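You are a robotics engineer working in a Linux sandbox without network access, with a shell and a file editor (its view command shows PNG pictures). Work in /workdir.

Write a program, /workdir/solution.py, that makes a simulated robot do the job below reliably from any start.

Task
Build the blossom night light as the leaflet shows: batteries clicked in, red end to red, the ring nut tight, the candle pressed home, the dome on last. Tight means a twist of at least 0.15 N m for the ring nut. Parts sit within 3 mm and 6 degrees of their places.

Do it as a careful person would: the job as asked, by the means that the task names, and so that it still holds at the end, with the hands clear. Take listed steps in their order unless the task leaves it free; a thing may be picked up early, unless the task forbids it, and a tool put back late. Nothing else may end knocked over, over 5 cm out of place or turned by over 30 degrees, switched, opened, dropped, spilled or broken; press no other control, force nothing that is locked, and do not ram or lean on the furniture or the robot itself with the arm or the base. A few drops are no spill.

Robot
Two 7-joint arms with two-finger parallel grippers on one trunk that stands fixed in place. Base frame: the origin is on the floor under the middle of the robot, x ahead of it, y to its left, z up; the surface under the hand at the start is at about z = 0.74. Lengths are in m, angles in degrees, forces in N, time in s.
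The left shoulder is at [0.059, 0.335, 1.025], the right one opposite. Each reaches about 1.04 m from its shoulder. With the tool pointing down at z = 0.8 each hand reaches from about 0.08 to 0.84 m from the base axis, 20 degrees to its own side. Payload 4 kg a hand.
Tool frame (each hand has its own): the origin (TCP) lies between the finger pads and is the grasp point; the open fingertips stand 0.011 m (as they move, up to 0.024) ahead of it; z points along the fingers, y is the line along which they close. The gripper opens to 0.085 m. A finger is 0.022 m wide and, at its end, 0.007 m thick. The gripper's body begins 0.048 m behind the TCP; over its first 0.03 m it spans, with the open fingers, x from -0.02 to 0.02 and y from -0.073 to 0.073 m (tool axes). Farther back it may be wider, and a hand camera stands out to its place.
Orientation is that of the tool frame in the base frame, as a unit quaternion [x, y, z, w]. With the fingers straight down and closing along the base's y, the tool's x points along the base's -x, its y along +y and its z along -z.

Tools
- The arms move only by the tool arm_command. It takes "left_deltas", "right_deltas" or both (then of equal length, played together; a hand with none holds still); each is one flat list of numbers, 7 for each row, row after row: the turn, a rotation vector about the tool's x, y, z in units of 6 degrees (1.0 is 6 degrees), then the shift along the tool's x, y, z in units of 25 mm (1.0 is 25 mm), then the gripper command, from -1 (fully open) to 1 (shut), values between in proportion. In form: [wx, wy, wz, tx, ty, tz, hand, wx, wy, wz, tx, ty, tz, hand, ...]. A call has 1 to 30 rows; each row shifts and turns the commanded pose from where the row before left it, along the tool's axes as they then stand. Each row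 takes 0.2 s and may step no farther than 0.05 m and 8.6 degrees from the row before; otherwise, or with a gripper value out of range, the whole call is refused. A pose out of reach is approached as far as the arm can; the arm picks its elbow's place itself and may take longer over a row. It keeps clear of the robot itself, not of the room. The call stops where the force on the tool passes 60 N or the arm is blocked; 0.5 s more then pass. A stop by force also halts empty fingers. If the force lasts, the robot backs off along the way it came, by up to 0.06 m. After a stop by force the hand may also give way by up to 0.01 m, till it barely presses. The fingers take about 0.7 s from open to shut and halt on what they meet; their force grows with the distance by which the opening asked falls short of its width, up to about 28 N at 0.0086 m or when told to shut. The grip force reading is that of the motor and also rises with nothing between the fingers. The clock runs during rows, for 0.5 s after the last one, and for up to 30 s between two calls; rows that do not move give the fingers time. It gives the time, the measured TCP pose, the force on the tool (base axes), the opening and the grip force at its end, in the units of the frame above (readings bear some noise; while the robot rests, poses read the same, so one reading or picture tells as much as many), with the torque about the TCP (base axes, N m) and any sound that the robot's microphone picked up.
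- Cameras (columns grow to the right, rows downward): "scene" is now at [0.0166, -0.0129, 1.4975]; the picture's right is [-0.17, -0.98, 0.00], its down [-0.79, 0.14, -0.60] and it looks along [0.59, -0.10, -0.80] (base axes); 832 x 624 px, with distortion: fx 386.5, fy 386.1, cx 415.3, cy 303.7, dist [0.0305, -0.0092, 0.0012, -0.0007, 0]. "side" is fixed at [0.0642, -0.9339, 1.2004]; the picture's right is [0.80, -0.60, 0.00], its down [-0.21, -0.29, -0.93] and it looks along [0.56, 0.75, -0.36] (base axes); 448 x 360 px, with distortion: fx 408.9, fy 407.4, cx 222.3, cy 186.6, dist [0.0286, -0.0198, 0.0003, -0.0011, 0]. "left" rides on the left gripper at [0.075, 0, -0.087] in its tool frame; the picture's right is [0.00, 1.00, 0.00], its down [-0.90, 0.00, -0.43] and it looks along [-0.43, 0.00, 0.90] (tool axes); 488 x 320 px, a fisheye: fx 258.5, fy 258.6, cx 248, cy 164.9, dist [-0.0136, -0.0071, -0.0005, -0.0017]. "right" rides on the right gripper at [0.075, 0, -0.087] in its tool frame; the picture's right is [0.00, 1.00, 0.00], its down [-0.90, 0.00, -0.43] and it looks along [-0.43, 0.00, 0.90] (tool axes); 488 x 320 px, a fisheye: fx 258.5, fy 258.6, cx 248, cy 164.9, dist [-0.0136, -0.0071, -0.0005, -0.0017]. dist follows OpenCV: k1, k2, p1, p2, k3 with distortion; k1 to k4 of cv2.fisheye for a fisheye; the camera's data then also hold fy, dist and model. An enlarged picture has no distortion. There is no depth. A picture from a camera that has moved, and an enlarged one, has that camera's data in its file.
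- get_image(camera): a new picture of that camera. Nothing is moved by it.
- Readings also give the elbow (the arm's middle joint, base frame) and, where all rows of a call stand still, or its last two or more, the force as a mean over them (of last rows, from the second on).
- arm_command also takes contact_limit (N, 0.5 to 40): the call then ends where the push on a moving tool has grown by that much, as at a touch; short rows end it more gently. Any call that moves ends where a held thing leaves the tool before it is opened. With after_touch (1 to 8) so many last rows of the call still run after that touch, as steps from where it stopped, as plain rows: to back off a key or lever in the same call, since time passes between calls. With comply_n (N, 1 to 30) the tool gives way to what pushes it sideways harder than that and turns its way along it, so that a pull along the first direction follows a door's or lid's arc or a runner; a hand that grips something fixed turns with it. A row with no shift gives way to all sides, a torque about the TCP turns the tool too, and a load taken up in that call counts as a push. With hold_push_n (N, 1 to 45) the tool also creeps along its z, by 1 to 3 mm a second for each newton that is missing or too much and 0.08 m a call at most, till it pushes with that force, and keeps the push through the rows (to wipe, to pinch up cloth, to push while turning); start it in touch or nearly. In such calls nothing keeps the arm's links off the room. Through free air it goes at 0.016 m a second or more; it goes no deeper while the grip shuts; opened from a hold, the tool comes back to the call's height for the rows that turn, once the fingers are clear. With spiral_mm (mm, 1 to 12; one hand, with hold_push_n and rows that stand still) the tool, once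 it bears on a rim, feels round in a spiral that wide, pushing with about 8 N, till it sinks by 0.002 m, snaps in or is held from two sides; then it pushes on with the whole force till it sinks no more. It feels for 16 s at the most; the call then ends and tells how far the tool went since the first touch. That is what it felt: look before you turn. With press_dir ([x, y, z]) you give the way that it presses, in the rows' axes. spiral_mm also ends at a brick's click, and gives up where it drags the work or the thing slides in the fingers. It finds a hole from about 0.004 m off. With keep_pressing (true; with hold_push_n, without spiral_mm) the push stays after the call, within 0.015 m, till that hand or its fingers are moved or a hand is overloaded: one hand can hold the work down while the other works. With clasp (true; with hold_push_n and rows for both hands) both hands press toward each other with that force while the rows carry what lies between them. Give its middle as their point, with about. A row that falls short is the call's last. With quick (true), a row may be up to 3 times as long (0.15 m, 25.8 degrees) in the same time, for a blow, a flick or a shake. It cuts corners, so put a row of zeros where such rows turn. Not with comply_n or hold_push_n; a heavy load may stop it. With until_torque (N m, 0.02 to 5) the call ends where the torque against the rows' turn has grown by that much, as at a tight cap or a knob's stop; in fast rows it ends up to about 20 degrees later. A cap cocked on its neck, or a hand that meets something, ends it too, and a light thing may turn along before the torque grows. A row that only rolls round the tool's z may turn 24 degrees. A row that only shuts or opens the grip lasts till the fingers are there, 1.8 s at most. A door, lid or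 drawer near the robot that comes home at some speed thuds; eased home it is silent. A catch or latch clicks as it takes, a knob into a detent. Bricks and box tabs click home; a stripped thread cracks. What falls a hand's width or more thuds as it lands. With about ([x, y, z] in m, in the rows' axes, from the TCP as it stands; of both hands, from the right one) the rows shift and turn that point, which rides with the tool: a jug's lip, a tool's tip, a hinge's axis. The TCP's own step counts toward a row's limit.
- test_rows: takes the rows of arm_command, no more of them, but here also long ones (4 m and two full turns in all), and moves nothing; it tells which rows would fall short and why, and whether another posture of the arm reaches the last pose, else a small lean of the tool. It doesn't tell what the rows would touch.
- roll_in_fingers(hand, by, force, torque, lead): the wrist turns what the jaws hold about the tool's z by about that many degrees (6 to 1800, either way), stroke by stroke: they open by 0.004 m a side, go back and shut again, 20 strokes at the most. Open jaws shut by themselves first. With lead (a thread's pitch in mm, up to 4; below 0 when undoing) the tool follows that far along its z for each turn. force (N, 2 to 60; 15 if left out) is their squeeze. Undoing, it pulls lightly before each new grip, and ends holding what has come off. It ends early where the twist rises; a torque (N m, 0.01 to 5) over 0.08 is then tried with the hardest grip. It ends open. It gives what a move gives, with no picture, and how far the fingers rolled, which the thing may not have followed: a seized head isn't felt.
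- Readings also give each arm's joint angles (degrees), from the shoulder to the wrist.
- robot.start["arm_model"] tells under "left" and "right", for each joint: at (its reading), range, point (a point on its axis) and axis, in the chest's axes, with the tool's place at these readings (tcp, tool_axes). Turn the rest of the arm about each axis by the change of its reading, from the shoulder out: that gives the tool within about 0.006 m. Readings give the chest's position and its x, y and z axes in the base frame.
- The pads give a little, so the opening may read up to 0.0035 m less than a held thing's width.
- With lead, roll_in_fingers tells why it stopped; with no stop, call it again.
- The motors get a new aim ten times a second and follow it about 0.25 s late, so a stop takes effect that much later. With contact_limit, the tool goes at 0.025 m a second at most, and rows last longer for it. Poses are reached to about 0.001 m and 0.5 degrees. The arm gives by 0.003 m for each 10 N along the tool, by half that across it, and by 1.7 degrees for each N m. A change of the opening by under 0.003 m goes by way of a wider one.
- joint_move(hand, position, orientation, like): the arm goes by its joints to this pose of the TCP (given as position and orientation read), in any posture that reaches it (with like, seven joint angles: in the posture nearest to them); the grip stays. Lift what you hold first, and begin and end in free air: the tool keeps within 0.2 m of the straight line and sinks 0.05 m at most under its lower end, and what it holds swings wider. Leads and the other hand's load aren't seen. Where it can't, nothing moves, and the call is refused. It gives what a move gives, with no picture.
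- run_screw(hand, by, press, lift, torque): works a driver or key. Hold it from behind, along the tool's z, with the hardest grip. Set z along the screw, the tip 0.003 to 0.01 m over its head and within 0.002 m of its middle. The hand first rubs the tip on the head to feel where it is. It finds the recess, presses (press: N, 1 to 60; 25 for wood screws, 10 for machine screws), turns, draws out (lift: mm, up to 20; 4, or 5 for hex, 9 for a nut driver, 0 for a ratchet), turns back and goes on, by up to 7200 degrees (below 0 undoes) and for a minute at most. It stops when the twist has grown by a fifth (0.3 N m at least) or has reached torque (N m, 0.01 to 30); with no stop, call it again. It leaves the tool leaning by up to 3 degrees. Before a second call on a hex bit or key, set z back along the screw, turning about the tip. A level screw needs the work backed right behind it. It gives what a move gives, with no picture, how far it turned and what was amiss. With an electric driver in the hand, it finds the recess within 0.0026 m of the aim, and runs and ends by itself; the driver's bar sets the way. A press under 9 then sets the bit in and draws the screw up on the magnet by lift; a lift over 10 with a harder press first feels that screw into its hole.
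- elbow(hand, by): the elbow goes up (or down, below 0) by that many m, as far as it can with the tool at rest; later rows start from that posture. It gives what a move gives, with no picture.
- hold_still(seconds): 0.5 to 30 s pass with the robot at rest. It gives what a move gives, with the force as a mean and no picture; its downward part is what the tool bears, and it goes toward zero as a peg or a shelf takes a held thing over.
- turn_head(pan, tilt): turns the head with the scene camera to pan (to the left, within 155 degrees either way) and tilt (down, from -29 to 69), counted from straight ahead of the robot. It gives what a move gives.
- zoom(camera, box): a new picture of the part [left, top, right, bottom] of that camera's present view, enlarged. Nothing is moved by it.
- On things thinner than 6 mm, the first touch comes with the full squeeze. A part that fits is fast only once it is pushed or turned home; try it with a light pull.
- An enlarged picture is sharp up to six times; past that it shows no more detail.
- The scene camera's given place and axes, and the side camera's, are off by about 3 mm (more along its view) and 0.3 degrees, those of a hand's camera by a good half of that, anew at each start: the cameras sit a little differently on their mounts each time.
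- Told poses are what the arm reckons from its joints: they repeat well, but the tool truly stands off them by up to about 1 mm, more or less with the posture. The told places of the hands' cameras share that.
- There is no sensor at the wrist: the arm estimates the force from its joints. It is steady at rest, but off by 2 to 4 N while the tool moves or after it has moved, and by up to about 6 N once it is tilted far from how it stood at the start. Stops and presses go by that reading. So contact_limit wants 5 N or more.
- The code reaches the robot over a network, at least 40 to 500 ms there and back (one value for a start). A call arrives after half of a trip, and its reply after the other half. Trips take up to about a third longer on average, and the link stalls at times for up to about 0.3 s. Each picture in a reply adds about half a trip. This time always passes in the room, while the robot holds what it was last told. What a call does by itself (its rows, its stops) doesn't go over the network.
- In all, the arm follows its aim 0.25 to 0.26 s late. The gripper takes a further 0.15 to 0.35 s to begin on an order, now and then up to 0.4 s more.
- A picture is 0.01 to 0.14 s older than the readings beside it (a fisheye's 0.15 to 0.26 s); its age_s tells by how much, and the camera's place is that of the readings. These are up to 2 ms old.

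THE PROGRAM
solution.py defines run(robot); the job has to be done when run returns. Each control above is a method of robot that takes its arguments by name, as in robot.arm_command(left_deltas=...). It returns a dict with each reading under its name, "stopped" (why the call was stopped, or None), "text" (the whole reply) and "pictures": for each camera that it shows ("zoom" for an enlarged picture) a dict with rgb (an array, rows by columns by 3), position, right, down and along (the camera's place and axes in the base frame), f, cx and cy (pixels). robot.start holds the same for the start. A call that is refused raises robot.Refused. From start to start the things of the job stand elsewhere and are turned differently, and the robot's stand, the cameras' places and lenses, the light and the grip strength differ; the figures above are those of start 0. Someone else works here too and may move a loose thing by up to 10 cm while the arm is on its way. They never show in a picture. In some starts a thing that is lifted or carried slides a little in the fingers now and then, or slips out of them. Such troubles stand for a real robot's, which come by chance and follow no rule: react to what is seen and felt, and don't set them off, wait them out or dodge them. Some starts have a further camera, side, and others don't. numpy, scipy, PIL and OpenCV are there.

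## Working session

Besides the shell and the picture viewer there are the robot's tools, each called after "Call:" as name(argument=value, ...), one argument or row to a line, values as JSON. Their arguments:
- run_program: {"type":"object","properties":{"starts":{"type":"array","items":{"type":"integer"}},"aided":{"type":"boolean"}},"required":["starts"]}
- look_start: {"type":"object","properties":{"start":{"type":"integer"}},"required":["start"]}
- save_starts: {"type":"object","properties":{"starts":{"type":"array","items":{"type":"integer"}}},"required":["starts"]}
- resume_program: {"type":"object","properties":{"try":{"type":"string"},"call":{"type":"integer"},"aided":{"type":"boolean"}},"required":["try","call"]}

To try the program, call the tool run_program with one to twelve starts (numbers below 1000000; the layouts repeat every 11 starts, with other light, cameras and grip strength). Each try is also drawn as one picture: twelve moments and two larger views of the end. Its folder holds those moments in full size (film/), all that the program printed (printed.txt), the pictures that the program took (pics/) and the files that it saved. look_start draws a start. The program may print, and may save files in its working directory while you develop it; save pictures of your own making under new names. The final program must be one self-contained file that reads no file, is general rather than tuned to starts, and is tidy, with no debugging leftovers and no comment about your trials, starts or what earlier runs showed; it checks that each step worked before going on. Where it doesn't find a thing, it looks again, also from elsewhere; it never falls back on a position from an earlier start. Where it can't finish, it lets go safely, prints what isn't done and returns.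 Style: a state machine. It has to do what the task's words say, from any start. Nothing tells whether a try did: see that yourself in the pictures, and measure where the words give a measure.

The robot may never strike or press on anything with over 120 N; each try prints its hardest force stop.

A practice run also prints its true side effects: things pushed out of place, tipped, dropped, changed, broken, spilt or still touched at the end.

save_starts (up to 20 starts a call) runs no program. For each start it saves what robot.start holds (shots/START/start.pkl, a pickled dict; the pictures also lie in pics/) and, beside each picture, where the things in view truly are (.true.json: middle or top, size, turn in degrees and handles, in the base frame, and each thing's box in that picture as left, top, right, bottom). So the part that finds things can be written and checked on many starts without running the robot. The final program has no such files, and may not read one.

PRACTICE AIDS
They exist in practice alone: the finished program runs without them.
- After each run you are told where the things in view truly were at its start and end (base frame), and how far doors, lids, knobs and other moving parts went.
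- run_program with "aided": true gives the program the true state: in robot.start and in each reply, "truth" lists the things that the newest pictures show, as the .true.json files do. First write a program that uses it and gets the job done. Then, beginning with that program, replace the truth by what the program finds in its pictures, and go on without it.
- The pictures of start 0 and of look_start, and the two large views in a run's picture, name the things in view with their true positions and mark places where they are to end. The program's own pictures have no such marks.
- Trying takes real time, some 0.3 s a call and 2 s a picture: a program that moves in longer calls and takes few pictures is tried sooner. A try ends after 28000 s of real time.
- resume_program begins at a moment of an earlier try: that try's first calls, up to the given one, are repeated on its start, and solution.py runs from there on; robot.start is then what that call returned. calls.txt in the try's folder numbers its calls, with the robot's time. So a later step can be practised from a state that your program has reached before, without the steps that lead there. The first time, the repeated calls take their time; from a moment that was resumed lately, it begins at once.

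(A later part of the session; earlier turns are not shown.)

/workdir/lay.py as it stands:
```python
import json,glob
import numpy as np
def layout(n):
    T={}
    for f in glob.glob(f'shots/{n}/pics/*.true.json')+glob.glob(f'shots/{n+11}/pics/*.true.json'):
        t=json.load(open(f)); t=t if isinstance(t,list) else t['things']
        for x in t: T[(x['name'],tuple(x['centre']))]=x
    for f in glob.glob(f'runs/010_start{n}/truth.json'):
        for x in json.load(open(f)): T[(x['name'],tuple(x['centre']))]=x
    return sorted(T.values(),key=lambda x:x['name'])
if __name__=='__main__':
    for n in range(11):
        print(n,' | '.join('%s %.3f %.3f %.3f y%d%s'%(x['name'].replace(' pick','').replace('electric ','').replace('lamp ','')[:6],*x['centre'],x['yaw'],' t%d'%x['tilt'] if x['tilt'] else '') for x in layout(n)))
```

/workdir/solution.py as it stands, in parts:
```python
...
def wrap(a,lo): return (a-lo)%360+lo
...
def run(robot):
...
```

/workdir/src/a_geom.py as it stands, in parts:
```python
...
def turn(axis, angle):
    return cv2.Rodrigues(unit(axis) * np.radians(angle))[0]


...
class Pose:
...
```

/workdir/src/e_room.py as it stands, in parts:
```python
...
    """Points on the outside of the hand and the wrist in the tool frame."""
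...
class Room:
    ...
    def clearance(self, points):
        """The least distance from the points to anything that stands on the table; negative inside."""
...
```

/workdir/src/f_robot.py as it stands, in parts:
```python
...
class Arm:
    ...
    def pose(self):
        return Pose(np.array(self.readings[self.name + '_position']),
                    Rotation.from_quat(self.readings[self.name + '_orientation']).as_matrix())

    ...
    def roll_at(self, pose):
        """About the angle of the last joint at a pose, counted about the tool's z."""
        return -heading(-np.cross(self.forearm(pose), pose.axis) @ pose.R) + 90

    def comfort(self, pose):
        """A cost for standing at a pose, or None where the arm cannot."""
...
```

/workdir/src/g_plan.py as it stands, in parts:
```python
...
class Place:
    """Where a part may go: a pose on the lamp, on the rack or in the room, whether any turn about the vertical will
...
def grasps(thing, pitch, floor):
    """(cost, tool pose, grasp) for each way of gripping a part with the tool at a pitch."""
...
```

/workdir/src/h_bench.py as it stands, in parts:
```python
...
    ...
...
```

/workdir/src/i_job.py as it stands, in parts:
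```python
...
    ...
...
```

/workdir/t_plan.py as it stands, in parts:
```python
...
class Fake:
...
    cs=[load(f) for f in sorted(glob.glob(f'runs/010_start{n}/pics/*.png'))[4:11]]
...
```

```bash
        ways += [(6, along + side, pose, 12, 12, 10) for side in (0, 180)]
    corner = FINGER_WIDTH / 2 * abs(np.sin(np.radians(pitch)))
    for (cost, facing, gripped, height, width, spare), depth in itertools.product(ways, depths):
        point = gripped(Z * height * MM)
        rotation = tool_rotation(facing, pitch)
        reach = min(depth * MM, (point[2] - floor - 1.5 * MM - corner) / np.cos(np.radians(pitch)))
        if reach > -1.5 * MM and reach + corner > 2.5 * MM:
            tool = Pose(point + rotation @ Z * (reach - tip(width * MM)), rotation)
            grasp = Grasp(thing.kind, tool.inverse() @ gripped, tool.inverse()(point), width * MM, (width + spare) * MM)
            yield cost + 0.7 * (depth < depths[0]) + 0.5 * (spare < 14), tool, grasp


def standing_cost(arm, tool, openings, drop, room):
    """What it costs an arm to come down to a tool pose and work its fingers there, or None where it cannot."""
    if arm.slack(tool + Z * drop) < 6 * MM:
        return None
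    costs = [arm.comfort(tool), arm.comfort(tool + Z * drop)]
    if None in costs:
        return None
    clear = min(room.clearance(tool(outside(round(opening, 3)))) for opening in openings)
    return None if clear < MM else max(costs) + 3 * max(0, 1 - clear / 0.008) ** 2 + 0.3 * max(0, 1 - clear / 0.03)


def put_poses(place, frame, grasp):
    """Tool poses that bring a gripped part to a place."""
    goal = frame @ place.pose
    tool = goal @ grasp.pose.inverse()
    if between(tool.axis, -Z) > place.lean:
        return []
    if not place.any_turn:
        return [tool]
    step = 7.5 if place.frame == 'lamp' and grasp.kind in PICKS else 15 if place.frame != 'room' else 30
    return [tool.turned(turn(Z, facing - heading(tool.R[:, 1])), goal.p) for facing in np.arange(0, 360, step)]


def plans(thing, places, arms, frames, room, floor, stay=None):
    """The ways to get a part to one of the places that are nearly as good as the best, best first. With stay, the
    takes near that tool pose are preferred."""
    found = []
    for pitch, arm in itertools.product(PITCHES, arms):
        leaning = (pitch / 16) ** 2 + (0.3 if pitch < 0 and thing.kind in PICKS else 0)
        bound = min([plan.cost for plan in found], default=np.inf) + 0.5
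        if leaning > bound or (not thing.lying and abs(pitch) > max(place.lean for place in places)):
            continue
        takes = []
        for cost, tool, grasp in grasps(thing, pitch, floor):
            standing = standing_cost(arm, tool, (grasp.opening, grasp.width), 0.025, room)
            if standing is not None:
                rolling = abs(wrap(arm.roll_at(tool)) - arm.roll) / (500 if stay is None else 60)
                takes.append((leaning + cost + standing + rolling + (0 if stay is None else
                              between(tool.axis, stay.axis) / 30), tool, grasp))
        tried = set()
        for (cost, tool, grasp), place in itertools.product(sorted(takes, key=lambda take: take[0]), places):
            key = (id(place), *np.round(grasp.pose.p, 3), *np.round(grasp.pose.axis, 2))
            if (place.any_turn and key in tried) or cost + place.cost > bound:
                continue
            if place.frame != 'room' and grasp.width != GRIPS[thing.kind][1] * MM:
                continue
            tried.add(key)
            for put in put_poses(place, frames[place.frame], grasp):
                total = cost + place.cost + (between(put.axis, -Z) / 16) ** 2
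                standing = None if total > bound else standing_cost(
                    arm, put, (grasp.width, grasp.width + 8 * MM), place.drop, room)
                if standing is not None:
                    total += standing + abs(wrap(arm.roll_at(put)) - wrap(arm.roll_at(tool))) / 500
                    found.append(Plan(total, arm, tool, grasp, place, frames[place.frame].inverse() @ put))
                    bound = min(bound, total + 0.5)
    return sorted(found, key=lambda plan: plan.cost)


E
python3 - <<'E'
s=open('/workdir/src/e_room.py').read()
s=s.replace('def hand_points(opening):','@functools.lru_cache(maxsize=None)\ndef outside(opening):')
open('/workdir/src/e_room.py','w').write(s)
s=open('/workdir/src/f_robot.py').read()
s=s.replace("np.vstack([hand_points(max(self.asked, self.opening)), hand_points(self.opening)[::3]])","np.vstack([outside(round(opening, 3)) for opening in {max(self.asked, self.opening), self.opening}])")
open('/workdir/src/f_robot.py','w').write(s)
s=open('/workdir/src/a_geom.py').read()
s=s.replace("import itertools\n","import enum\nimport functools\nimport itertools\n")
open('/workdir/src/a_geom.py','w').write(s)
E
cat > src/h_bench.py <<'E'
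# ------------------------------------------------------------------------------- knowing what is on the table

class Bench:
    """The robot and what it knows of the table: fixtures, loose parts, the lamp and what has been fitted to it."""

    def __init__(self, robot):
        self.robot = robot
        self.readings = dict(robot.start)
        self.arms = [Arm(robot, name, self.readings) for name in ('left', 'right')]
        self.head = None
        self.boards = {}
        self.lamp = None
        self.fitted = {}
        self.loose = []
        self.bare = None

    @property
    def frames(self):
        return {'lamp': self.lamp, 'rack': self.boards.get('rack'), 'room': Pose(np.zeros(3))}

    @property
    def built(self):
        return [Thing(thing.kind, self.lamp @ thing.pose) for thing in self.fitted.values()]

    @property
    def fixtures(self):
        decks = {'deck': thing.pose for thing in self.loose + self.built if thing.kind == 'deck'}
        return {**self.boards, **decks, 'base': self.lamp}

    def room(self, without=None):
        things = [Thing(kind, pose) for kind, pose in self.boards.items()] + [t for t in self.loose if t is not without]
        if self.lamp:
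            things += [Thing('base', self.lamp)] + [thing for thing in self.built if thing.kind != 'battery']
        return Room(things)

    def park(self, arm):
        spot = Pose(vec(0.27, 0.6 * arm.side, 1.05), tool_rotation(40 * arm.side))
        if norm(arm.pose.p - spot.p) > 0.01:
            arm.travel(spot, self.room())

    def go(self, arm, pose, without=None):
        """Moves one arm to a pose once the other is out of its way."""
        self.park(self.arms[arm is self.arms[0]])
        arm.travel(arm.pulled_in(pose), self.room(without))

    def viewpoint(self, arm, point, height, facing=None):
        """A pose from which a hand's camera has a point in the middle of its picture."""
        if facing is None:
            facing = heading(point - arm.shoulder) if abs(arm.roll) > 120 else heading(arm.pose.R[:, 0])
        pose = arm.pulled_in(Pose(point + Z * height, tool_rotation(facing)))
        return pose if arm.comfort(pose) is not None else Pose(pose.p, tool_rotation(heading(point - arm.shoulder)))

    def nearest_arm(self, point):
        return min(self.arms, key=lambda arm: norm(flat(point - arm.shoulder)))

    # ---- the head camera

    def overview(self):
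        """Enlarged pictures of the whole table, with the arms out of the way."""
        for arm in self.arms:
            self.park(arm)
        if self.head is None:
            self.readings.update(self.robot.turn_head(pan=-3, tilt=53))
            self.head = Camera(self.robot, 'scene', self.robot.get_image(camera='scene')['pictures']['scene'])
        return [self.head.look(vec(x, y, TABLE), 0.21) for x in (0.76, 0.4) for y in (0.38, -0.42, -0.02)]

    def survey(self, views=None):
        """Finds everything afresh."""
        overhead = stitched(views or self.overview())
        table = table_area(overhead)
        self.boards = find_boards(overhead, table)
        leaflet = find_leaflet(overhead, table)
        area = table
        if leaflet:
            self.boards['leaflet'] = leaflet
            area = table & ~overhead.outline(pieces_of('leaflet', leaflet))
        self.lamp = self.spot_lamp(overhead, area)
        if self.lamp is None:
            raise Hitch('the base is not to be seen')
        self.loose = []
        for kind, find in (('deck', find_deck), ('dome', find_dome)):
            pose = None if kind in self.fitted else find(overhead, area if kind == 'deck' else table)
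            self.loose += [Thing(kind, pose)] if pose else []
        known = self.loose + self.built + [Thing('base', self.lamp)]
        if 'deck' not in self.fitted:
            known.append(Thing('post', self.lamp))
        known = [thing for thing in known if thing.kind != 'deck' or 'deck' not in self.fitted]
        self.adopt(find_loose(overhead, self.fixtures, table, known))
        self.bare = overhead, cv2.distanceTransform((overhead.mask('grey') * area > 0.5).astype(np.uint8), cv2.DIST_L2, 3)

    def missing(self, kind):
        return WANTED[kind] - sum(thing.kind == kind for thing in self.loose + self.built)

    def adopt(self, found):
        for thing in found:
            if self.missing(thing.kind) > 0 and all(norm(thing.middle - other.middle) > 15 * MM for other in
                                                    self.loose + self.built if other.kind in MARKS):
                self.loose.append(thing)

    def spot_lamp(self, overhead, area):
        """The lamp's pose anywhere in an overhead map, or None."""
        if 'deck' not in self.fitted:
            rim = find_disc('rim', 'walnut', overhead, area, TABLE)
            return rim and self.read_lamp([overhead], rim, 180)
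        deck = find_disc('deck', 'lime', overhead, area, TABLE + RIM_TOP, 0.4)
        return deck and self.read_lamp([overhead], upright(level(deck.p, TABLE), self.lamp.yaw), 180)

    def read_lamp(self, views, pose, spread, hidden=()):
        """The lamp's pose near a given one, or None."""
        hidden = [*hidden, *[piece for slot, thing in self.fitted.items() if slot != 'deck' and thing.kind != 'battery'
                             for piece in hull_of(thing.kind, pose @ thing.pose)]]
        if 'deck' in self.fitted:
            pose, score = read_marks('deck', views, pose + Z * RIM_TOP, spread, hidden)
            return pose + -Z * RIM_TOP if score > 0.5 else None
        hidden += [piece for thing in self.fitted.values() for piece in pieces_of(thing.kind, pose @ thing.pose)]
        pose, score = read_marks('base', views, pose, spread, hidden)
        return pose if score > 0.3 else None

    def glance_at_lamp(self):
        """Checks with the head camera that the lamp still stands where it did."""
        overhead = self.head.look(self.lamp.p + Z * RIM_TOP, 0.2).overhead(self.lamp.p, (0.25, 0.25), MM)
        area = ~overhead.outline(pieces_of('leaflet', self.boards['leaflet']) if 'leaflet' in self.boards else [])
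        seen = self.read_lamp([overhead], self.lamp, 10) or self.spot_lamp(overhead, area)
        if seen and (norm(seen.p - self.lamp.p) > 4 * MM or abs(wrap(seen.yaw - self.lamp.yaw)) > 4):
            self.lamp = seen

    # ---- the hand cameras

    def calibrate(self):
        """Finds how each camera sits on its mount, from the holes of the deck and of the rack."""
        views = self.overview()
        self.survey(views)
        targets = {kind: pose for kind, pose in self.fixtures.items() if kind in HOLES}
        if not targets:
            raise Hitch('neither the deck nor the rack is to be seen')
        measured = {}
        for arm in self.arms:
            kind = min(targets, key=lambda k: norm(targets[k].p - arm.shoulder))
            pose, sightings = targets[kind], []
            for angle in (-110, 0, 110):
                self.go(arm, self.viewpoint(arm, pose.p, 0.15, heading(pose.p - arm.shoulder) + angle))
                view = arm.camera.look(pose.p, 0.13)
                pose = fit([Match(kind, view, pose, 25 * MM, 128)], pose, sliding())[0]
                pose = read_marks(kind, [view], pose, 5)[0]
                shown, pixels = hole_pixels(view, pose(HOLES[kind]))
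                sightings += [(view, HOLES[kind][shown], pixels)] if shown else []
            if len(sightings) < 3:
                raise Hitch(f'the holes of the {kind} are not to be seen')
            measured[kind] = arm.camera.calibrate(sightings, pose)
        views, sightings = self.overview(), []
        for (kind, pose), view in itertools.product(measured.items(), views):
            if view.shows(pose.p):
                shown, pixels = hole_pixels(view, read_marks(kind, [view], targets[kind], 0)[0](HOLES[kind]))
                sightings += [(view, pose(HOLES[kind][shown]), pixels)] if shown else []
        self.head.calibrate(sightings)
        for view in views:
            view.pose = self.head.corrected(view, self.head.error)
        self.survey(views)

    def two_views(self, arm, hover, point, radius):
        """Pictures of a point from beside a pose and from the pose itself."""
        views = []
        for pose in (hover + unit(flat(arm.shoulder - hover.p)) * 0.065 + Z * 0.01, hover):
            self.go(arm, pose)
            views.append(arm.camera.look(point, radius))
        return views

    def measure(self, arm, thing, hover):
        """Updates a loose thing's pose from close by."""
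        size = {'deck': 0.12, 'dome': 0.07}.get(thing.kind, 0.06)
        views = self.two_views(arm, hover, thing.pose(Z * GRIPS[thing.kind][0] * MM * 0.8), size)
        if thing.kind == 'deck':
            pose = fit([Match('deck', view, thing.pose, 30 * MM, 128) for view in views], thing.pose, sliding())[0]
            seen = Thing('deck', *read_marks('deck', views, pose, 180))
        elif thing.kind == 'dome':
            matches = [Match('knob', view, thing.pose, 25 * MM, 128) for view in views]
            seen = Thing('dome', *fit(matches, thing.pose, sliding(), sigmas=(10, 6, 3, 2, 1, 1)))
        else:
            seen = measure_loose(thing, views, self.fixtures)
        if seen is None or seen.score < 0.45:
            raise Hitch(f'the {thing.kind} is not where it was')
        thing.pose = seen.pose

    def watch_lamp(self, arm, spread=10):
        """Updates the lamp's pose with a hand's camera from where the hand is. Returns the picture."""
        view = arm.camera.look(self.lamp.p + Z * 0.04, 0.1)
        load = hull_of(arm.held.kind, arm.pose @ arm.held.pose) if arm.held else []
        seen = self.read_lamp([view], self.lamp, spread, load)
        if seen is None:
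            raise Hitch('the lamp is not where it was')
        self.lamp = seen
        return view

    def watch_rack(self, arm, hole):
        view = arm.camera.look(hole, 0.09)
        hidden = [piece for thing in self.loose if thing.kind in MARKS for piece in hull_of(thing.kind, thing.pose)]
        if arm.held:
            hidden += hull_of(arm.held.kind, arm.pose @ arm.held.pose)
        pose, score = read_marks('rack', [view], self.boards['rack'], 0, hidden)
        if score < 0.35:
            raise Hitch('the rack is not where it was')
        self.boards['rack'] = pose
        return view

    def watch_load(self, arm, view=None):
        """Updates the pose of the part in a hand's fingers."""
        grasp, tool = arm.held, arm.pose
        pose = tool @ grasp.pose
        view = view or arm.camera.look(tool(grasp.point) - Z * 0.01, 0.12 if grasp.kind in ('deck', 'dome') else 0.045)
        across, closing, ahead = tool.R.T
        freedoms = shifts(across * 3 * MM, closing * 0.7 * MM, ahead * 3 * MM) + turns(closing * 5, across * 1.5)
        if grasp.kind in ('leaf', 'deck'):
            freedoms += turns(pose.axis * 20)
        kinds = {'deck': ('deck', 'deck marks')}.get(grasp.kind, (grasp.kind,))
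        matches = [Match(kind, view, pose, pixels=200 if grasp.kind in ('deck', 'dome') else 128) for kind in kinds]
        pose, score = fit(matches, pose, freedoms, tool(grasp.point))
        if score > 0.4:
            grasp.pose = tool.inverse() @ pose
        return score > 0.4

    def search(self, kind):
        """Looks for a part from above with the hand cameras, where the head camera cannot see it."""
        for x, y in itertools.product((0.7, 0.45), (-0.35, -0.1, 0.15, 0.35)):
            spot = vec(x, y, TABLE)
            arm = self.nearest_arm(spot)
            self.go(arm, self.viewpoint(arm, spot, 0.27, heading(spot - arm.shoulder)))
            overhead = arm.camera.look(spot, 0.25).overhead(spot, (0.25, 0.25), 0.8 * MM)
            known = self.loose + self.built + [Thing('base', self.lamp), Thing('post', self.lamp)]
            self.adopt(find_loose(overhead, self.fixtures, table_area(overhead), known))
            if any(thing.kind == kind for thing in self.loose):
                return
        raise Hitch(f'no {kind} is to be seen')


E
python3 - <<'E'
s=open('/workdir/src/b_shapes.py').read()
s=s.replace("""RACK_HOLES = [""","""RACK_HOLES = [""")
s=s.replace("""for y in (-34, 34)]
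""","""for y in (-34, 34)]
HOLES = {'deck': np.array(DECK_HOLES), 'rack': np.array(RACK_HOLES)}
""")
s=s.replace("""    'dome': [('walnut', lathe((131, 8), (139, 13), (150, 13), (155, 10)))] + tube('gold', 78, 81, 0, 4, sides=24),
""","""    'post': [('gold', lathe((14, 10), (64, 10))), ('gold', lathe((14, 4), (43, 4), at=(0, -30)))],
    'knob': KNOB,
    'dome': KNOB + tube('gold', 78, 81, 0, 4, sides=24),
""")
s=s.replace("SHAPES = {","KNOB = [('walnut', lathe((131, 8), (139, 13), (150, 13), (155, 10)))]\nSHAPES = {")
open('/workdir/src/b_shapes.py','w').write(s)
s=open('/workdir/src/c_vision.py').read()
s=s.replace('''def filled(''','''def hull_of(kind, pose):
    """The pieces of a thing, made a little larger."""
    return [np.vstack([piece + d * 2 * MM for d in (X, -X, Y, -Y)]) for piece in pieces_of(kind, pose)]


def stitched(views):
    """One overhead map of the table from several views out of the same place."""
    maps = [view.overhead(vec(0.63, -0.05, TABLE), (0.45, 0.68), MM) for view in views]
    for other in maps[1:]:
        seen = cv2.erode((other.rgb.max(2) > 0).astype(np.uint8), np.ones((5, 5))) > 0
        maps[0].rgb[seen] = other.rgb[seen]
    return maps[0]


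def filled(''')
open('/workdir/src/c_vision.py','w').write(s)
s=open('/workdir/src/d_find.py').read()
s=s.replace("def find_disc(kind, colour, view, table, height):","def find_disc(kind, colour, view, table, height, least=0.55):").replace("""        if score > 0.55:
            return pose
    return None
""","""        if score > least:
            return pose
    return None


def find_deck(view, table):
    pose = find_disc('deck', 'lime', view, table, TABLE)
    return pose and read_marks('deck', [view], pose, 180)[0]
""")
open('/workdir/src/d_find.py','w').write(s)
E
cat > src/i_job.py <<'E'
# ----------------------------------------------------------------------------------------------------- the job

NUT_START, NUT_SEAT, THREAD_PITCH = 56.5 * MM, 52 * MM, 1.5 * MM
CANDLE_SEAT = 52.5 * MM


class State(enum.Enum):
    PREPARE = 'finding the parts'
    BATTERIES = 'clicking in the batteries'
    DECK = 'setting the deck on the base'
    NUT = 'setting the ring nut on the post'
    TIGHTEN = 'tightening the ring nut'
    CANDLE = 'pressing the candle home'
    LEAVES = 'planting the leaves'
    BLOSSOMS = 'planting the blossoms'
    INSPECT = 'checking the picks'
    DOME = 'setting the dome on'
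    DONE = 'done'


class Job(Bench):
    """The steps of the leaflet, one state each."""

    MAX_HITCHES = 8

    def __init__(self, robot):
        super().__init__(robot)
        self.screwed = 0.0
        self.plan = None

    def run(self):
        steps = {
            State.PREPARE: self.prepare, State.BATTERIES: self.fit_battery, State.DECK: self.fit_deck,
            State.NUT: self.fit_nut, State.TIGHTEN: self.tighten, State.CANDLE: self.fit_candle,
            State.LEAVES: self.fit_leaf, State.BLOSSOMS: self.fit_blossom, State.INSPECT: self.inspect,
            State.DOME: self.fit_dome,
        }
        state, hitches, troubled = State.PREPARE, dict.fromkeys(State, 0), False
        while state is not State.DONE and hitches[state] <= self.MAX_HITCHES:
            try:
                if troubled:
                    self.recover()
                state, troubled = steps[state](), False
            except (Hitch, self.robot.Refused) as hitch:
                print(f'While {state.value}: {hitch}')
                hitches[state] += 1
                troubled = True
        self.finish()
        states = list(State)
        undone = [left.value for left in states[states.index(state):-1]]
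        print('Not done: ' + ', '.join(undone) + '.' if undone else 'The night light is built.')

    def recover(self):
        """Gets the hands clear and looks at the table again. What a hand still holds stays in it."""
        for arm in self.arms:
            if arm.held and arm.opening < arm.held.width - 8 * MM:
                arm.held = None
            if arm.pose.p[2] < 0.93:
                if not arm.held and arm.asked < arm.opening:
                    arm.release()
                arm.lift(0.06)
        self.survey()

    def finish(self):
        for arm in self.arms:
            try:
                if arm.held:
                    self.lay_down(arm)
                elif arm.pose.p[2] < 0.93:
                    arm.release()
                    arm.lift(0.06)
                self.park(arm)
            except (Hitch, self.robot.Refused) as hitch:
                print(f'While clearing the {arm.name} hand: {hitch}')

    def lay_down(self, arm):
        """Sets what a hand holds on a free spot of the table."""
        part = arm.pose @ arm.held.pose
        lowest = np.vstack(pieces_of(arm.held.kind, part))[:, 2].min()
        spot = min(self.free_spots(0.1 if arm.held.kind in ('deck', 'dome') else 0.05) or [part.p],
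                   key=lambda p: norm(p - arm.shoulder))
        tool = arm.pose + level(spot - part.p, TABLE - lowest)
        self.go(arm, tool + Z * 0.04)
        arm.move(tool, contact_limit=6)
        arm.release()
        arm.lift(0.06)

    # ---- getting a part to where it goes

    def free_spots(self, radius):
        overhead, distance = self.bare
        room = self.room()
        spots = [vec(x, y, TABLE) for x in np.arange(0.34, 0.8, 0.03) for y in np.arange(-0.45, 0.46, 0.03)]
        return [spot for spot in spots if distance[tuple(overhead.project(spot).astype(int)[::-1])] * MM > radius
                and room.clearance(spot[None] + Z * 2 * MM) > min(radius, 0.09)]

    def stops(self, thing):
        """Places where a part can wait for a better grip or for the other hand, the most promising first."""
        owner = self.nearest_arm(self.lamp.p)
        places = []
        if thing.kind in PICKS and 'rack' in self.boards:
            rack = self.boards['rack']
            for hole in RACK_HOLES:
                if all(norm(flat(other.middle - rack(hole))) > 0.045 for other in self.loose if other is not thing):
                    places.append(Place('rack', Pose(hole - Z * PICK_DEPTH), True, 52))
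        places.sort(key=lambda place: norm(self.frames[place.frame](place.pose.p) - owner.shoulder))
        if thing.lying or thing.kind == 'nut':
            lean = turn(Y, MARKS[thing.kind].lean)
            height = -np.vstack(pieces_of(thing.kind, Pose(np.zeros(3), lean)))[:, 2].min()
            spots = self.free_spots(0.065) or self.free_spots(0.045)
            spots.sort(key=lambda spot: max(norm(spot - arm.shoulder) for arm in self.arms))
            chosen = []
            for spot in spots:
                if len(chosen) < 3 and all(norm(spot - other) > 0.08 for other in chosen):
                    chosen.append(spot)
            for spot, yaw in itertools.product(chosen, (180, 90, 270, 0) if thing.lying else (0,)):
                pose = Pose(spot + Z * height, turn(Z, yaw) @ lean)
                places.append(Place('room', pose + -flat(pose.axis) * 0.025 * (thing.kind != 'battery'),
                                    not thing.lying, 45))
        return places

    def plan_for(self, thing, places, arms, stay=None):
        """The best way to get a part to one of the places, or else to a stop from which it can get there."""
        room = self.room(without=thing)

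        def best(part, goals, hands, near=None):
            floor = support_height(part.middle, {k: p for k, p in self.fixtures.items() if k != part.kind})
            return next(iter(plans(part, goals, hands, self.frames, room, floor, near)), None)

        direct = best(thing, places, arms, stay)
        if direct or thing.kind in ('deck', 'dome'):
            return direct
        fallback = None
        for stop in self.stops(thing):
            first = best(thing, [stop], arms, stay)
            waiting = Thing(thing.kind, self.frames[stop.frame] @ stop.pose)
            if first and norm(waiting.middle - thing.middle) > 0.02:
                if best(waiting, places, self.arms):
                    return first
                fallback = fallback or first
        return fallback

    def bring(self, places_by_kind):
        """Gets a part into a hand that can set it at one of the places for its kind. Returns the plan for that."""
        for _ in range(5):
            if not any(arm.held for arm in self.arms):
                self.take(places_by_kind)
            if self.plan.place.frame == 'lamp':
                return self.plan
            self.rest_at_stop(self.plan)
        raise Hitch('the part does not get to the lamp')

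    def take(self, places_by_kind):
        if not any(thing.kind in places_by_kind for thing in self.loose):
            self.survey()
        if not any(thing.kind in places_by_kind for thing in self.loose):
            self.search(next(iter(places_by_kind)))
        owner = self.nearest_arm(self.lamp.p)
        for thing in sorted((t for t in self.loose if t.kind in places_by_kind),
                            key=lambda t: norm(t.middle - owner.shoulder) + t.lying * (t.kind in PICKS)):
            places = places_by_kind[thing.kind]
            plan = self.plan_for(thing, places, self.arms)
            for _ in range(2 if plan else 0):
                arm = plan.arm
                arm.asked = max(plan.grasp.opening, 0.06)
                self.measure(arm, thing, plan.take + Z * 0.065)
                plan = self.plan_for(thing, places, [arm], plan.take) or self.plan_for(thing, places, self.arms)
                if plan is None or plan.arm is arm:
                    break
            if plan:
                return self.grip(thing, plan)
        raise Hitch('no hand can get at the part')

    def grip(self, thing, plan):
        arm, grasp = plan.arm, plan.grasp
        arm.asked = grasp.opening
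        self.go(arm, plan.take + Z * 0.035, without=thing)
        if arm.move(plan.take, contact_limit=8) and norm(arm.pose.p - plan.take.p) > 2 * MM:
            raise Hitch(f'the hand met something on its way down to the {thing.kind}')
        arm.grip(0)
        if not -5 * MM < arm.opening - grasp.width < 3.5 * MM:
            raise Hitch(f'the fingers did not close on the {thing.kind}')
        self.loose.remove(thing)
        arm.held, self.plan = grasp, plan
        arm.lift(0.045)
        self.watch_load(arm)

    def put_pose(self, plan):
        """The tool pose that sets the part, as it now sits in the fingers, at its place."""
        frame, held = self.frames[plan.place.frame], plan.arm.held.pose
        goal, rotation = frame @ plan.place.pose, (frame @ plan.put).R
        if plan.grasp.kind == 'deck':
            rotation = goal.R @ held.R.T
        rotation = swing(rotation @ held.axis, goal.axis) @ rotation
        return Pose(goal.p - rotation @ held.p, rotation)

    def approach(self, plan, height):
        """Carries the part over its place and measures both there. Returns the tool pose that sets it down."""
        arm = plan.arm
        if plan.grasp.kind in ('deck', 'dome'):
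            self.glance_at_lamp()
        self.go(arm, self.put_pose(plan) + Z * height)
        if plan.grasp.kind in ('deck', 'dome') or plan.place.frame == 'room':
            self.watch_load(arm)
        elif plan.place.frame == 'lamp':
            self.watch_load(arm, self.watch_lamp(arm))
        else:
            self.watch_load(arm, self.watch_rack(arm, self.boards['rack'](plan.place.pose.p)))
        return self.put_pose(plan)

    @staticmethod
    def lower(arm, tool, clear, limit=6, past=0.0):
        """Comes down to a tool pose from a height over it, stopping at a touch. Returns the height that is left."""
        arm.move(tool + Z * clear)
        arm.move(tool + -Z * past, step=0.004, contact_limit=limit)
        return arm.pose.p[2] - tool.p[2]

    def let_go(self, plan, rise=0.05):
        arm = plan.arm
        part = arm.pose @ arm.held.pose
        arm.release()
        arm.lift(rise)
        return part

    def rest_at_stop(self, plan):
        if plan.place.frame == 'rack':
            part = self.plant(plan)
        else:
            if self.lower(plan.arm, self.approach(plan, 0.03), 0.008) > 6 * MM:
                raise Hitch('something is in the way on the table')
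            part = self.let_go(plan)
        self.loose.append(Thing(plan.grasp.kind, part))

    def plant(self, plan):
        """Sticks a pick into its hole and lets go. Returns the pick's pose."""
        arm = plan.arm
        for attempt in range(4):
            tool = self.approach(plan, 0.04)
            left = self.lower(arm, tool, PICK_DEPTH + 6 * MM, limit=5, past=-MM)
            if left > 5 * MM and attempt:
                arm.press(10, spiral=3)
                left = arm.pose.p[2] - tool.p[2]
            if left < 5 * MM:
                self.watch_load(arm)
                part, goal = arm.pose @ arm.held.pose, self.frames[plan.place.frame] @ plan.place.pose
                if part.tilt < 12 and norm(flat(part.p - goal.p)) < 6 * MM:
                    self.let_go(plan)
                    return goal.turned(turn(Z, part.yaw - goal.yaw))
            arm.lift(0.03)
        raise Hitch(f'the {plan.grasp.kind} pick does not find its hole')

    def sits(self, view, thing, within=4 * MM):
        """Whether a picture shows a fitted part in its place."""
        pose = self.lamp @ thing.pose
        others = [piece for other in self.built if other.kind in PICKS + ('candle',)
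                  and norm(other.pose.p - pose.p) > 5 * MM for piece in hull_of(other.kind, other.pose)]
        seen, score = fit([Match(thing.kind, view, pose, hidden=others)], pose, resting_freedoms(thing.kind, pose))
        return score > 0.35 and norm(seen.p - pose.p) < within

    # ---- the states

    def prepare(self):
        self.calibrate()
        return State.BATTERIES

    def fit_battery(self):
        places = [Place('lamp', Pose(holder, turn(Y, 12 * np.sign(holder[0])) @ turn(Z, 90) @ turn(Y, 90)), False, 15,
                        slot=('battery', i)) for i, holder in enumerate(HOLDERS) if ('battery', i) not in self.fitted]
        if not places:
            return State.DECK
        plan = self.bring({'battery': places})
        arm = plan.arm
        for _ in range(3):
            tool = self.approach(plan, 0.06)
            self.lower(arm, tool, 0.016, limit=14, past=8 * MM)
            if 'snap' in arm.sounds:
                self.let_go(plan, 0.07)
                self.fitted[plan.place.slot] = Thing('battery', plan.place.pose)
                self.watch_lamp(arm)
                return State.BATTERIES
            arm.lift(0.04)
        raise Hitch('the battery does not click in')

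    def fit_deck(self):
        place = Place('lamp', Pose(Z * RIM_TOP), False, 9, drop=0.05)
        plan = self.bring({'deck': [place]})
        arm = plan.arm
        tool = self.approach(plan, 0.05)
        left = self.lower(arm, tool, 0.04, past=2 * MM)
        if left > 0.025:
            arm.press(10, spiral=4)
        for angle in (3, -6, 9, -12):
            if 2.5 * MM < arm.pose.p[2] - tool.p[2] < 0.025:
                arm.shift(Z * 5 * MM)
                arm.move(arm.pose.turned(turn(Z, angle), self.lamp.p))
                arm.shift(Z * (tool.p[2] - 2 * MM - arm.pose.p[2]), 0.004, contact_limit=6)
        if arm.pose.p[2] - tool.p[2] > 2.5 * MM:
            raise Hitch('the deck does not go down')
        self.let_go(plan, 0.08)
        self.fitted['deck'] = Thing('deck', place.pose)
        self.watch_lamp(arm)
        return State.NUT

    def fit_nut(self):
        plan = self.bring({'nut': [Place('lamp', Pose(Z * NUT_START), True, 1)]})
        arm = plan.arm
        tool = self.approach(plan, 0.04)
        if self.lower(arm, tool, 0.013, past=MM) > 4 * MM:
            arm.press(10, spiral=3)
        if arm.pose.p[2] - tool.p[2] > 4 * MM:
            raise Hitch('the ring nut does not go over the post')
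        arm.release(14 * MM)
        self.fitted['nut'] = Thing('nut', Pose(Z * NUT_SEAT))
        return State.TIGHTEN

    def tighten(self):
        """Screws the nut down. It is tight when the whole lamp, pressed to the table, starts to turn with it, which
        takes about twice the twist that is asked for."""
        arm = self.nearest_arm(self.lamp.p)
        width, stroke = GRIPS['nut'][1] * MM, 300
        arm.asked = width + 14 * MM
        if norm(flat(arm.pose.p - self.lamp.p)) > 0.01 or arm.pose.p[2] > TABLE + 0.1:
            self.go(arm, self.viewpoint(arm, self.lamp.p, 0.14))
        self.watch_lamp(arm)
        while self.screwed < 2200:
            height = max(NUT_START - THREAD_PITCH * self.screwed / 360, NUT_SEAT) + 3 * MM + tip(width)
            arm.move(Pose(self.lamp.p + Z * height, tool_rotation(heading(arm.pose.R[:, 0]))))
            arm.command(arm.rolling(arm.pose, -30 * round((arm.roll + stroke / 2) / 30)) or [arm.pose])
            arm.grip(0)
            if abs(arm.opening - width) > 3 * MM:
                raise Hitch('the fingers did not close on the ring nut')
            arm.shift(-Z * 1.5 * MM)
            yaw, turned = self.lamp.yaw, 0
            while turned < stroke:
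                step = min(stroke - turned, max(15, 720 - self.screwed))
                arm.command(arm.rolling(arm.pose, step, advance=THREAD_PITCH * step / 360))
                turned, self.screwed = turned + step, self.screwed + step
                self.watch_lamp(arm, 20)
                if wrap(yaw - self.lamp.yaw) > 8:
                    arm.release(14 * MM)
                    arm.lift(0.06)
                    return State.CANDLE
            arm.release(14 * MM)
        raise Hitch('the ring nut does not get tight')

    def fit_candle(self):
        place = Place('lamp', Pose(Z * CANDLE_SEAT), True, 48)
        plan = self.bring({'candle': [place]})
        arm = plan.arm
        tool = self.approach(plan, 0.04)
        left = self.lower(arm, tool, 0.017, past=3 * MM)
        if 'snap' not in arm.sounds:
            arm.press(16, spiral=3 if left > 8 * MM else 0)
        if 'snap' not in arm.sounds:
            raise Hitch('the candle does not snap home')
        self.let_go(plan, 0.07)
        self.fitted['candle'] = Thing('candle', place.pose)
        return State.LEAVES

    def fit_pick(self, kinds):
        """Plants one more pick of these kinds. Returns False when their holes are all filled."""
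        places = {}
        for i, (hole, kind) in enumerate(zip(DECK_HOLES, DECK_PATTERN)):
            if kind in kinds and ('pick', i) not in self.fitted:
                place = Place('lamp', Pose(hole + Z * (RIM_TOP - PICK_DEPTH)), True, 17, slot=('pick', i))
                places.setdefault(kind, []).append(place)
        if places:
            plan = self.bring(places)
            pose = self.plant(plan)
            self.fitted[plan.place.slot] = thing = Thing(plan.grasp.kind, self.lamp.inverse() @ pose)
            if not self.sits(self.watch_lamp(plan.arm), thing):
                del self.fitted[plan.place.slot]
                raise Hitch(f'the {thing.kind} pick does not stand in its hole')
        return bool(places)

    def fit_leaf(self):
        return State.LEAVES if self.fit_pick(('leaf',)) else State.BLOSSOMS

    def fit_blossom(self):
        return State.BLOSSOMS if self.fit_pick(('pink', 'yellow')) else State.INSPECT

    def inspect(self):
        arm = self.nearest_arm(self.lamp.p)
        arm.asked = 0.085
        doubtful = [slot for slot, thing in self.fitted.items() if thing.kind in PICKS]
        for angle in (0, 100, -100):
            if doubtful:
                self.go(arm, self.viewpoint(arm, self.lamp.p, 0.2, heading(self.lamp.p - arm.shoulder) + angle))
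                view = self.watch_lamp(arm)
                doubtful = [slot for slot in doubtful if not self.sits(view, self.fitted[slot])]
        for slot in doubtful:
            del self.fitted[slot]
        return State.LEAVES if doubtful else State.DOME

    def fit_dome(self):
        place = Place('lamp', Pose(Z * RIM_TOP), True, 33, drop=0.125)
        plan = self.bring({'dome': [place]})
        tool = self.approach(plan, 0.125)
        if self.lower(plan.arm, tool, 0.1, limit=5, past=4 * MM) > 4 * MM:
            plan.arm.lift(0.125)
            raise Hitch('the dome does not go down')
        self.let_go(plan, 0.06)
        self.fitted['dome'] = Thing('dome', place.pose)
        return State.DONE


def run(robot):
    Job(robot).run()
E
cat > build.py <<'E'
import glob,sys
def source(dev=None):
    s=''.join(open(f).read() for f in sorted(glob.glob('/workdir/src/[a-y]_*.py')))
    return s+(open(dev).read() if dev else '')
if __name__=='__main__':
    open('/workdir/solution.py','w').write(source(sys.argv[1] if len(sys.argv)>1 else None))
E
cat > t_plan.py <<'E'
import time,sys,pickle,build
exec(build.source())
from lay import layout
np.set_printoptions(precision=3,suppress=True)
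from dev import load,glob
class Fake:
    class Refused(Exception): pass
    def __init__(s,n): s.start=pickle.load(open(f'shots/{n}/start.pkl','rb'))
def oldviews(n):
    cs=[load(f) for f in sorted(glob.glob(f'runs/010_start{n}/pics/*.png'))[4:11]]
    cam=Camera(None,'scene',cs[0])
    return [View(np.maximum(c['rgb'],1).astype(np.float32)/255/cam.balance,Camera.told(c),c['f'],[c['cx'],c['cy']]) for c in cs[1:]]
def show(p,thing):
    if p is None: return 'NONE '+thing.kind+str(thing.pose.p)
    put=J.frames[p.place.frame]@p.put
    return '%s%s(%.2f,%.2f) %s c%.1f t%d->%s t%d'%(thing.kind,'~' if thing.lying and thing.kind!='battery' else '',*thing.pose.p[:2],p.arm.name[0],p.cost,between(p.take.axis,-Z)+.5,p.place.frame,between(put.axis,-Z)+.5)
for n in [int(a) for a in sys.argv[1:]]:
    J=Job(Fake(n)); t0=time.time(); J.survey(oldviews(n)); print(n,'survey %.1f'%(time.time()-t0),len(J.loose),[a.camera.balance for a in J.arms])
    out=[]
    def do(pbk):
        owner=J.nearest_arm(J.lamp.p)
        for k in range(4):
            thing=sorted((t for t in J.loose if t.kind in pbk),key=lambda t: norm(t.middle-owner.shoulder)+t.lying*(t.kind in PICKS))[0]
            t0=time.time(); p=J.plan_for(thing,pbk[thing.kind],J.arms); out.append(show(p,thing)+(' %.0fs'%(time.time()-t0) if time.time()-t0>3 else ''))
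            J.loose.remove(thing)
            if p is None: return None,thing
            if p.place.frame=='lamp': J.fitted[p.place.slot or thing.kind]=Thing(thing.kind,p.place.pose); return p,thing
            J.loose.append(Thing(thing.kind,J.frames[p.place.frame]@p.place.pose))
    class Stop(Exception): pass
    def bring(pbk): do(pbk); raise Stop
    J.bring=bring
    for f in [J.fit_battery]*2+[J.fit_deck,J.fit_nut,J.fit_candle]+[J.fit_leaf]*4+[J.fit_blossom]*4+[J.fit_dome]:
        try: f()
        except Stop: pass
    print('   ',' | '.join(out))
E
python3 t_plan.py 0 2
```

```text
0 survey 7.3 14 [array([0.9145, 1.    , 0.9713], dtype=float32), array([0.9328, 1.    , 0.9715], dtype=float32)]
    battery(0.45,-0.07) l c1.1 t0->room t0 20s | battery(0.34,-0.00) r c0.1 t0->room t0 23s | battery(0.34,-0.09) r c0.1 t0->room t0 17s | battery(0.34,-0.00) r c0.1 t0->room t0 22s | battery(0.34,-0.09) r c0.1 t0->room t0 21s | battery(0.34,-0.00) r c0.1 t0->room t0 15s | battery(0.34,-0.09) r c0.1 t0->room t0 20s | battery(0.34,-0.00) r c0.1 t0->room t0 24s | deck(0.47,-0.41) r c0.7 t0->lamp t0 | nut(0.73,0.10) l c0.3 t0->room t0 | nut(0.34,-0.00) r c0.3 t0->lamp t0 | candle(0.52,0.11) r c0.1 t0->lamp t0 | leaf(0.47,-0.24) r c0.2 t0->lamp t0 3s | leaf(0.36,0.15) r c0.2 t0->lamp t0 | leaf(0.67,0.08) r c1.1 t8->lamp t8 | leaf(0.78,0.04) l c2.6 t16->rack t16 | leaf(0.59,-0.05) r c0.3 t0->lamp t0 | pink(0.48,-0.16) r c3.3 t8->lamp t8 8s | yellow(0.48,0.25) r c3.2 t8->lamp t8 8s | pink(0.63,0.25) l c0.1 t0->rack t0 6s | pink(0.59,-0.05) r c3.5 t8->lamp t8 7s | yellow~(0.72,-0.02) l c8.4 t8->room t8 23s | yellow~(0.36,-0.00) r c10.1 t32->rack t38 9s | yellow(0.59,-0.05) r c3.3 t8->lamp t8 6s | dome(0.66,-0.50) r c0.1 t0->lamp t0
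2 survey 10.9 14 [array([0.9308, 1.    , 0.9822], dtype=float32), array([0.9635, 1.    , 0.9457], dtype=float32)]
    battery(0.43,-0.21) r c0.2 t0->room t0 20s | battery(0.34,-0.00) r c0.1 t0->room t0 26s | battery(0.34,0.15) r c0.1 t0->room t0 20s | battery(0.34,-0.00) r c0.1 t0->room t0 26s | battery(0.34,0.15) r c0.1 t0->room t0 26s | battery(0.34,-0.00) r c0.1 t0->room t0 26s | battery(0.34,0.15) r c0.1 t0->room t0 23s | battery(0.34,-0.00) r c0.1 t0->room t0 24s | deck(0.54,-0.41) r c0.5 t0->lamp t0 | nut(0.40,0.07) r c0.6 t0->lamp t0 | candle(0.52,0.14) r c0.1 t0->lamp t0 | leaf(0.42,-0.10) r c0.2 t0->lamp t0 4s | leaf(0.72,-0.04) r c0.9 t8->lamp t8 | leaf(0.74,0.25) l c0.5 t0->lamp t0 | leaf(0.82,0.16) l c2.8 t16->lamp t16 | pink(0.32,-0.11) l c3.2 t8->lamp t8 6s | yellow(0.47,0.25) r c3.3 t8->lamp t8 9s | pink(0.59,0.24) r c4.2 t16->lamp t16 | yellow~(0.59,0.04) r c1.7 t0->room t0 21s | yellow~(0.36,-0.00) l c10.1 t32->rack t38 9s | yellow(0.62,-0.04) r c3.3 t8->lamp t8 4s | dome(0.72,-0.50) r c0.3 t0->lamp t0
```

```bash
cd /workdir
cat > t_b.py <<'E'
import sys; sys.argv=sys.argv[:1]
exec(open('t_plan.py').read())
J=Job(Fake(2)); J.survey(oldviews(2))
th=[t for t in J.loose if t.kind=='battery'][0]
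print(th.pose.p,th.pose.R)
room=J.room(th)
for lean in (8,12,16,20):
  for i,holder in enumerate(HOLDERS):
    pl=Place('lamp', Pose(holder, turn(Y, lean * np.sign(holder[0])) @ turn(Z, 90) @ turn(Y, 90)), False, 25)
    for c,tool,g in list(grasps(th,0,TABLE))[:4:2]:
        for put in put_poses(pl,J.lamp,g):
            print(lean,i,put.p,put.axis,[round(room.clearance(put(outside(w)))*1e3,1) for w in (.014,.022)],J.arms[1].comfort(put),round(wrap(J.arms[1].roll_at(put))))
import cProfile,pstats
cProfile.run("J.plan_for(th,[pl],J.arms)",'/tmp/p'); pstats.Stats('/tmp/p').sort_stats('cumtime').print_stats(12)
E
python3 t_b.py | grep -v '^$' | cut -c1-150
```

```text
[ 0.4258 -0.2104  0.747 ] [[-0.     -0.7834 -0.6215]
 [ 0.     -0.6215  0.7834]
 [-1.      0.      0.    ]]
8 0 [ 0.5738 -0.156   0.7811] [ 0.0005 -0.1392 -0.9903] [1.8, 0.0] 0.0 45
8 0 [ 0.5738 -0.156   0.7811] [ 0.0005 -0.1392 -0.9903] [1.8, 0.0] 0.3648787058391491 -135
8 1 [ 0.5741 -0.2336  0.7811] [-0.0005  0.1392 -0.9903] [1.8, 0.0] 0.0 21
8 1 [ 0.5741 -0.2336  0.7811] [-0.0005  0.1392 -0.9903] [1.8, 0.0] None -159
12 0 [ 0.5738 -0.1546  0.7808] [ 0.0008 -0.2079 -0.9781] [4.3, 0.5] 0.0 48
12 0 [ 0.5738 -0.1546  0.7808] [ 0.0008 -0.2079 -0.9781] [4.3, 0.5] 0.294635481574538 -132
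12 1 [ 0.5741 -0.235   0.7808] [-0.0008  0.2079 -0.9781] [4.3, 0.5] 0.0 14
12 1 [ 0.5741 -0.235   0.7808] [-0.0008  0.2079 -0.9781] [4.3, 0.5] None -166
16 0 [ 0.5738 -0.1532  0.7805] [ 0.001  -0.2756 -0.9613] [3.5, -0.3] 0.0 51
16 0 [ 0.5738 -0.1532  0.7805] [ 0.001  -0.2756 -0.9613] [3.5, -0.3] 0.2363141578954128 -129
16 1 [ 0.5741 -0.2364  0.7805] [-0.001   0.2756 -0.9613] [3.5, -0.3] 0.0 8
16 1 [ 0.5741 -0.2364  0.7805] [-0.001   0.2756 -0.9613] [3.5, -0.3] None -172
20 0 [ 0.5738 -0.1519  0.7801] [ 0.0013 -0.342  -0.9397] [3.0, -0.8] 0.0 52
20 0 [ 0.5738 -0.1519  0.7801] [ 0.0013 -0.342  -0.9397] [3.0, -0.8] 0.18865873435029243 -128
20 1 [ 0.5741 -0.2378  0.7801] [-0.0013  0.342  -0.9397] [3.0, -0.8] 0.0 0
20 1 [ 0.5741 -0.2378  0.7801] [-0.0013  0.342  -0.9397] [3.0, -0.8] None -180
Wed Dec 23 10:11:33 2026    /tmp/p
         12995380 function calls (12901536 primitive calls) in 30.670 seconds
   Ordered by: cumulative time
   List reduced from 145 to 12 due to restriction <12>
   ncalls  tottime  percall  cumtime  percall filename:lineno(function)
        1    0.000    0.000   30.687   30.687 {built-in method builtins.exec}
        1    0.000    0.000   30.687   30.687 <string>:1(<module>)
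        1    0.000    0.000   30.687   30.687 <string>:1496(plan_for)
       25    0.001    0.000   30.631    1.225 <string>:1500(best)
       25    0.136    0.005   30.623    1.225 <string>:1106(plans)
     5262    0.124    0.000   26.960    0.005 <string>:1083(standing_cost)
     9654    0.295    0.000   16.097    0.002 <string>:894(comfort)
    34775    1.076    0.000   12.509    0.000 <string>:883(forearm)
137702/43858    0.067    0.000   10.613    0.000 {built-in method builtins.min}
     8610    0.054    0.000   10.577    0.001 <string>:1090(<genexpr>)
     5784    5.032    0.001   10.181    0.002 <string>:726(clearance)
```

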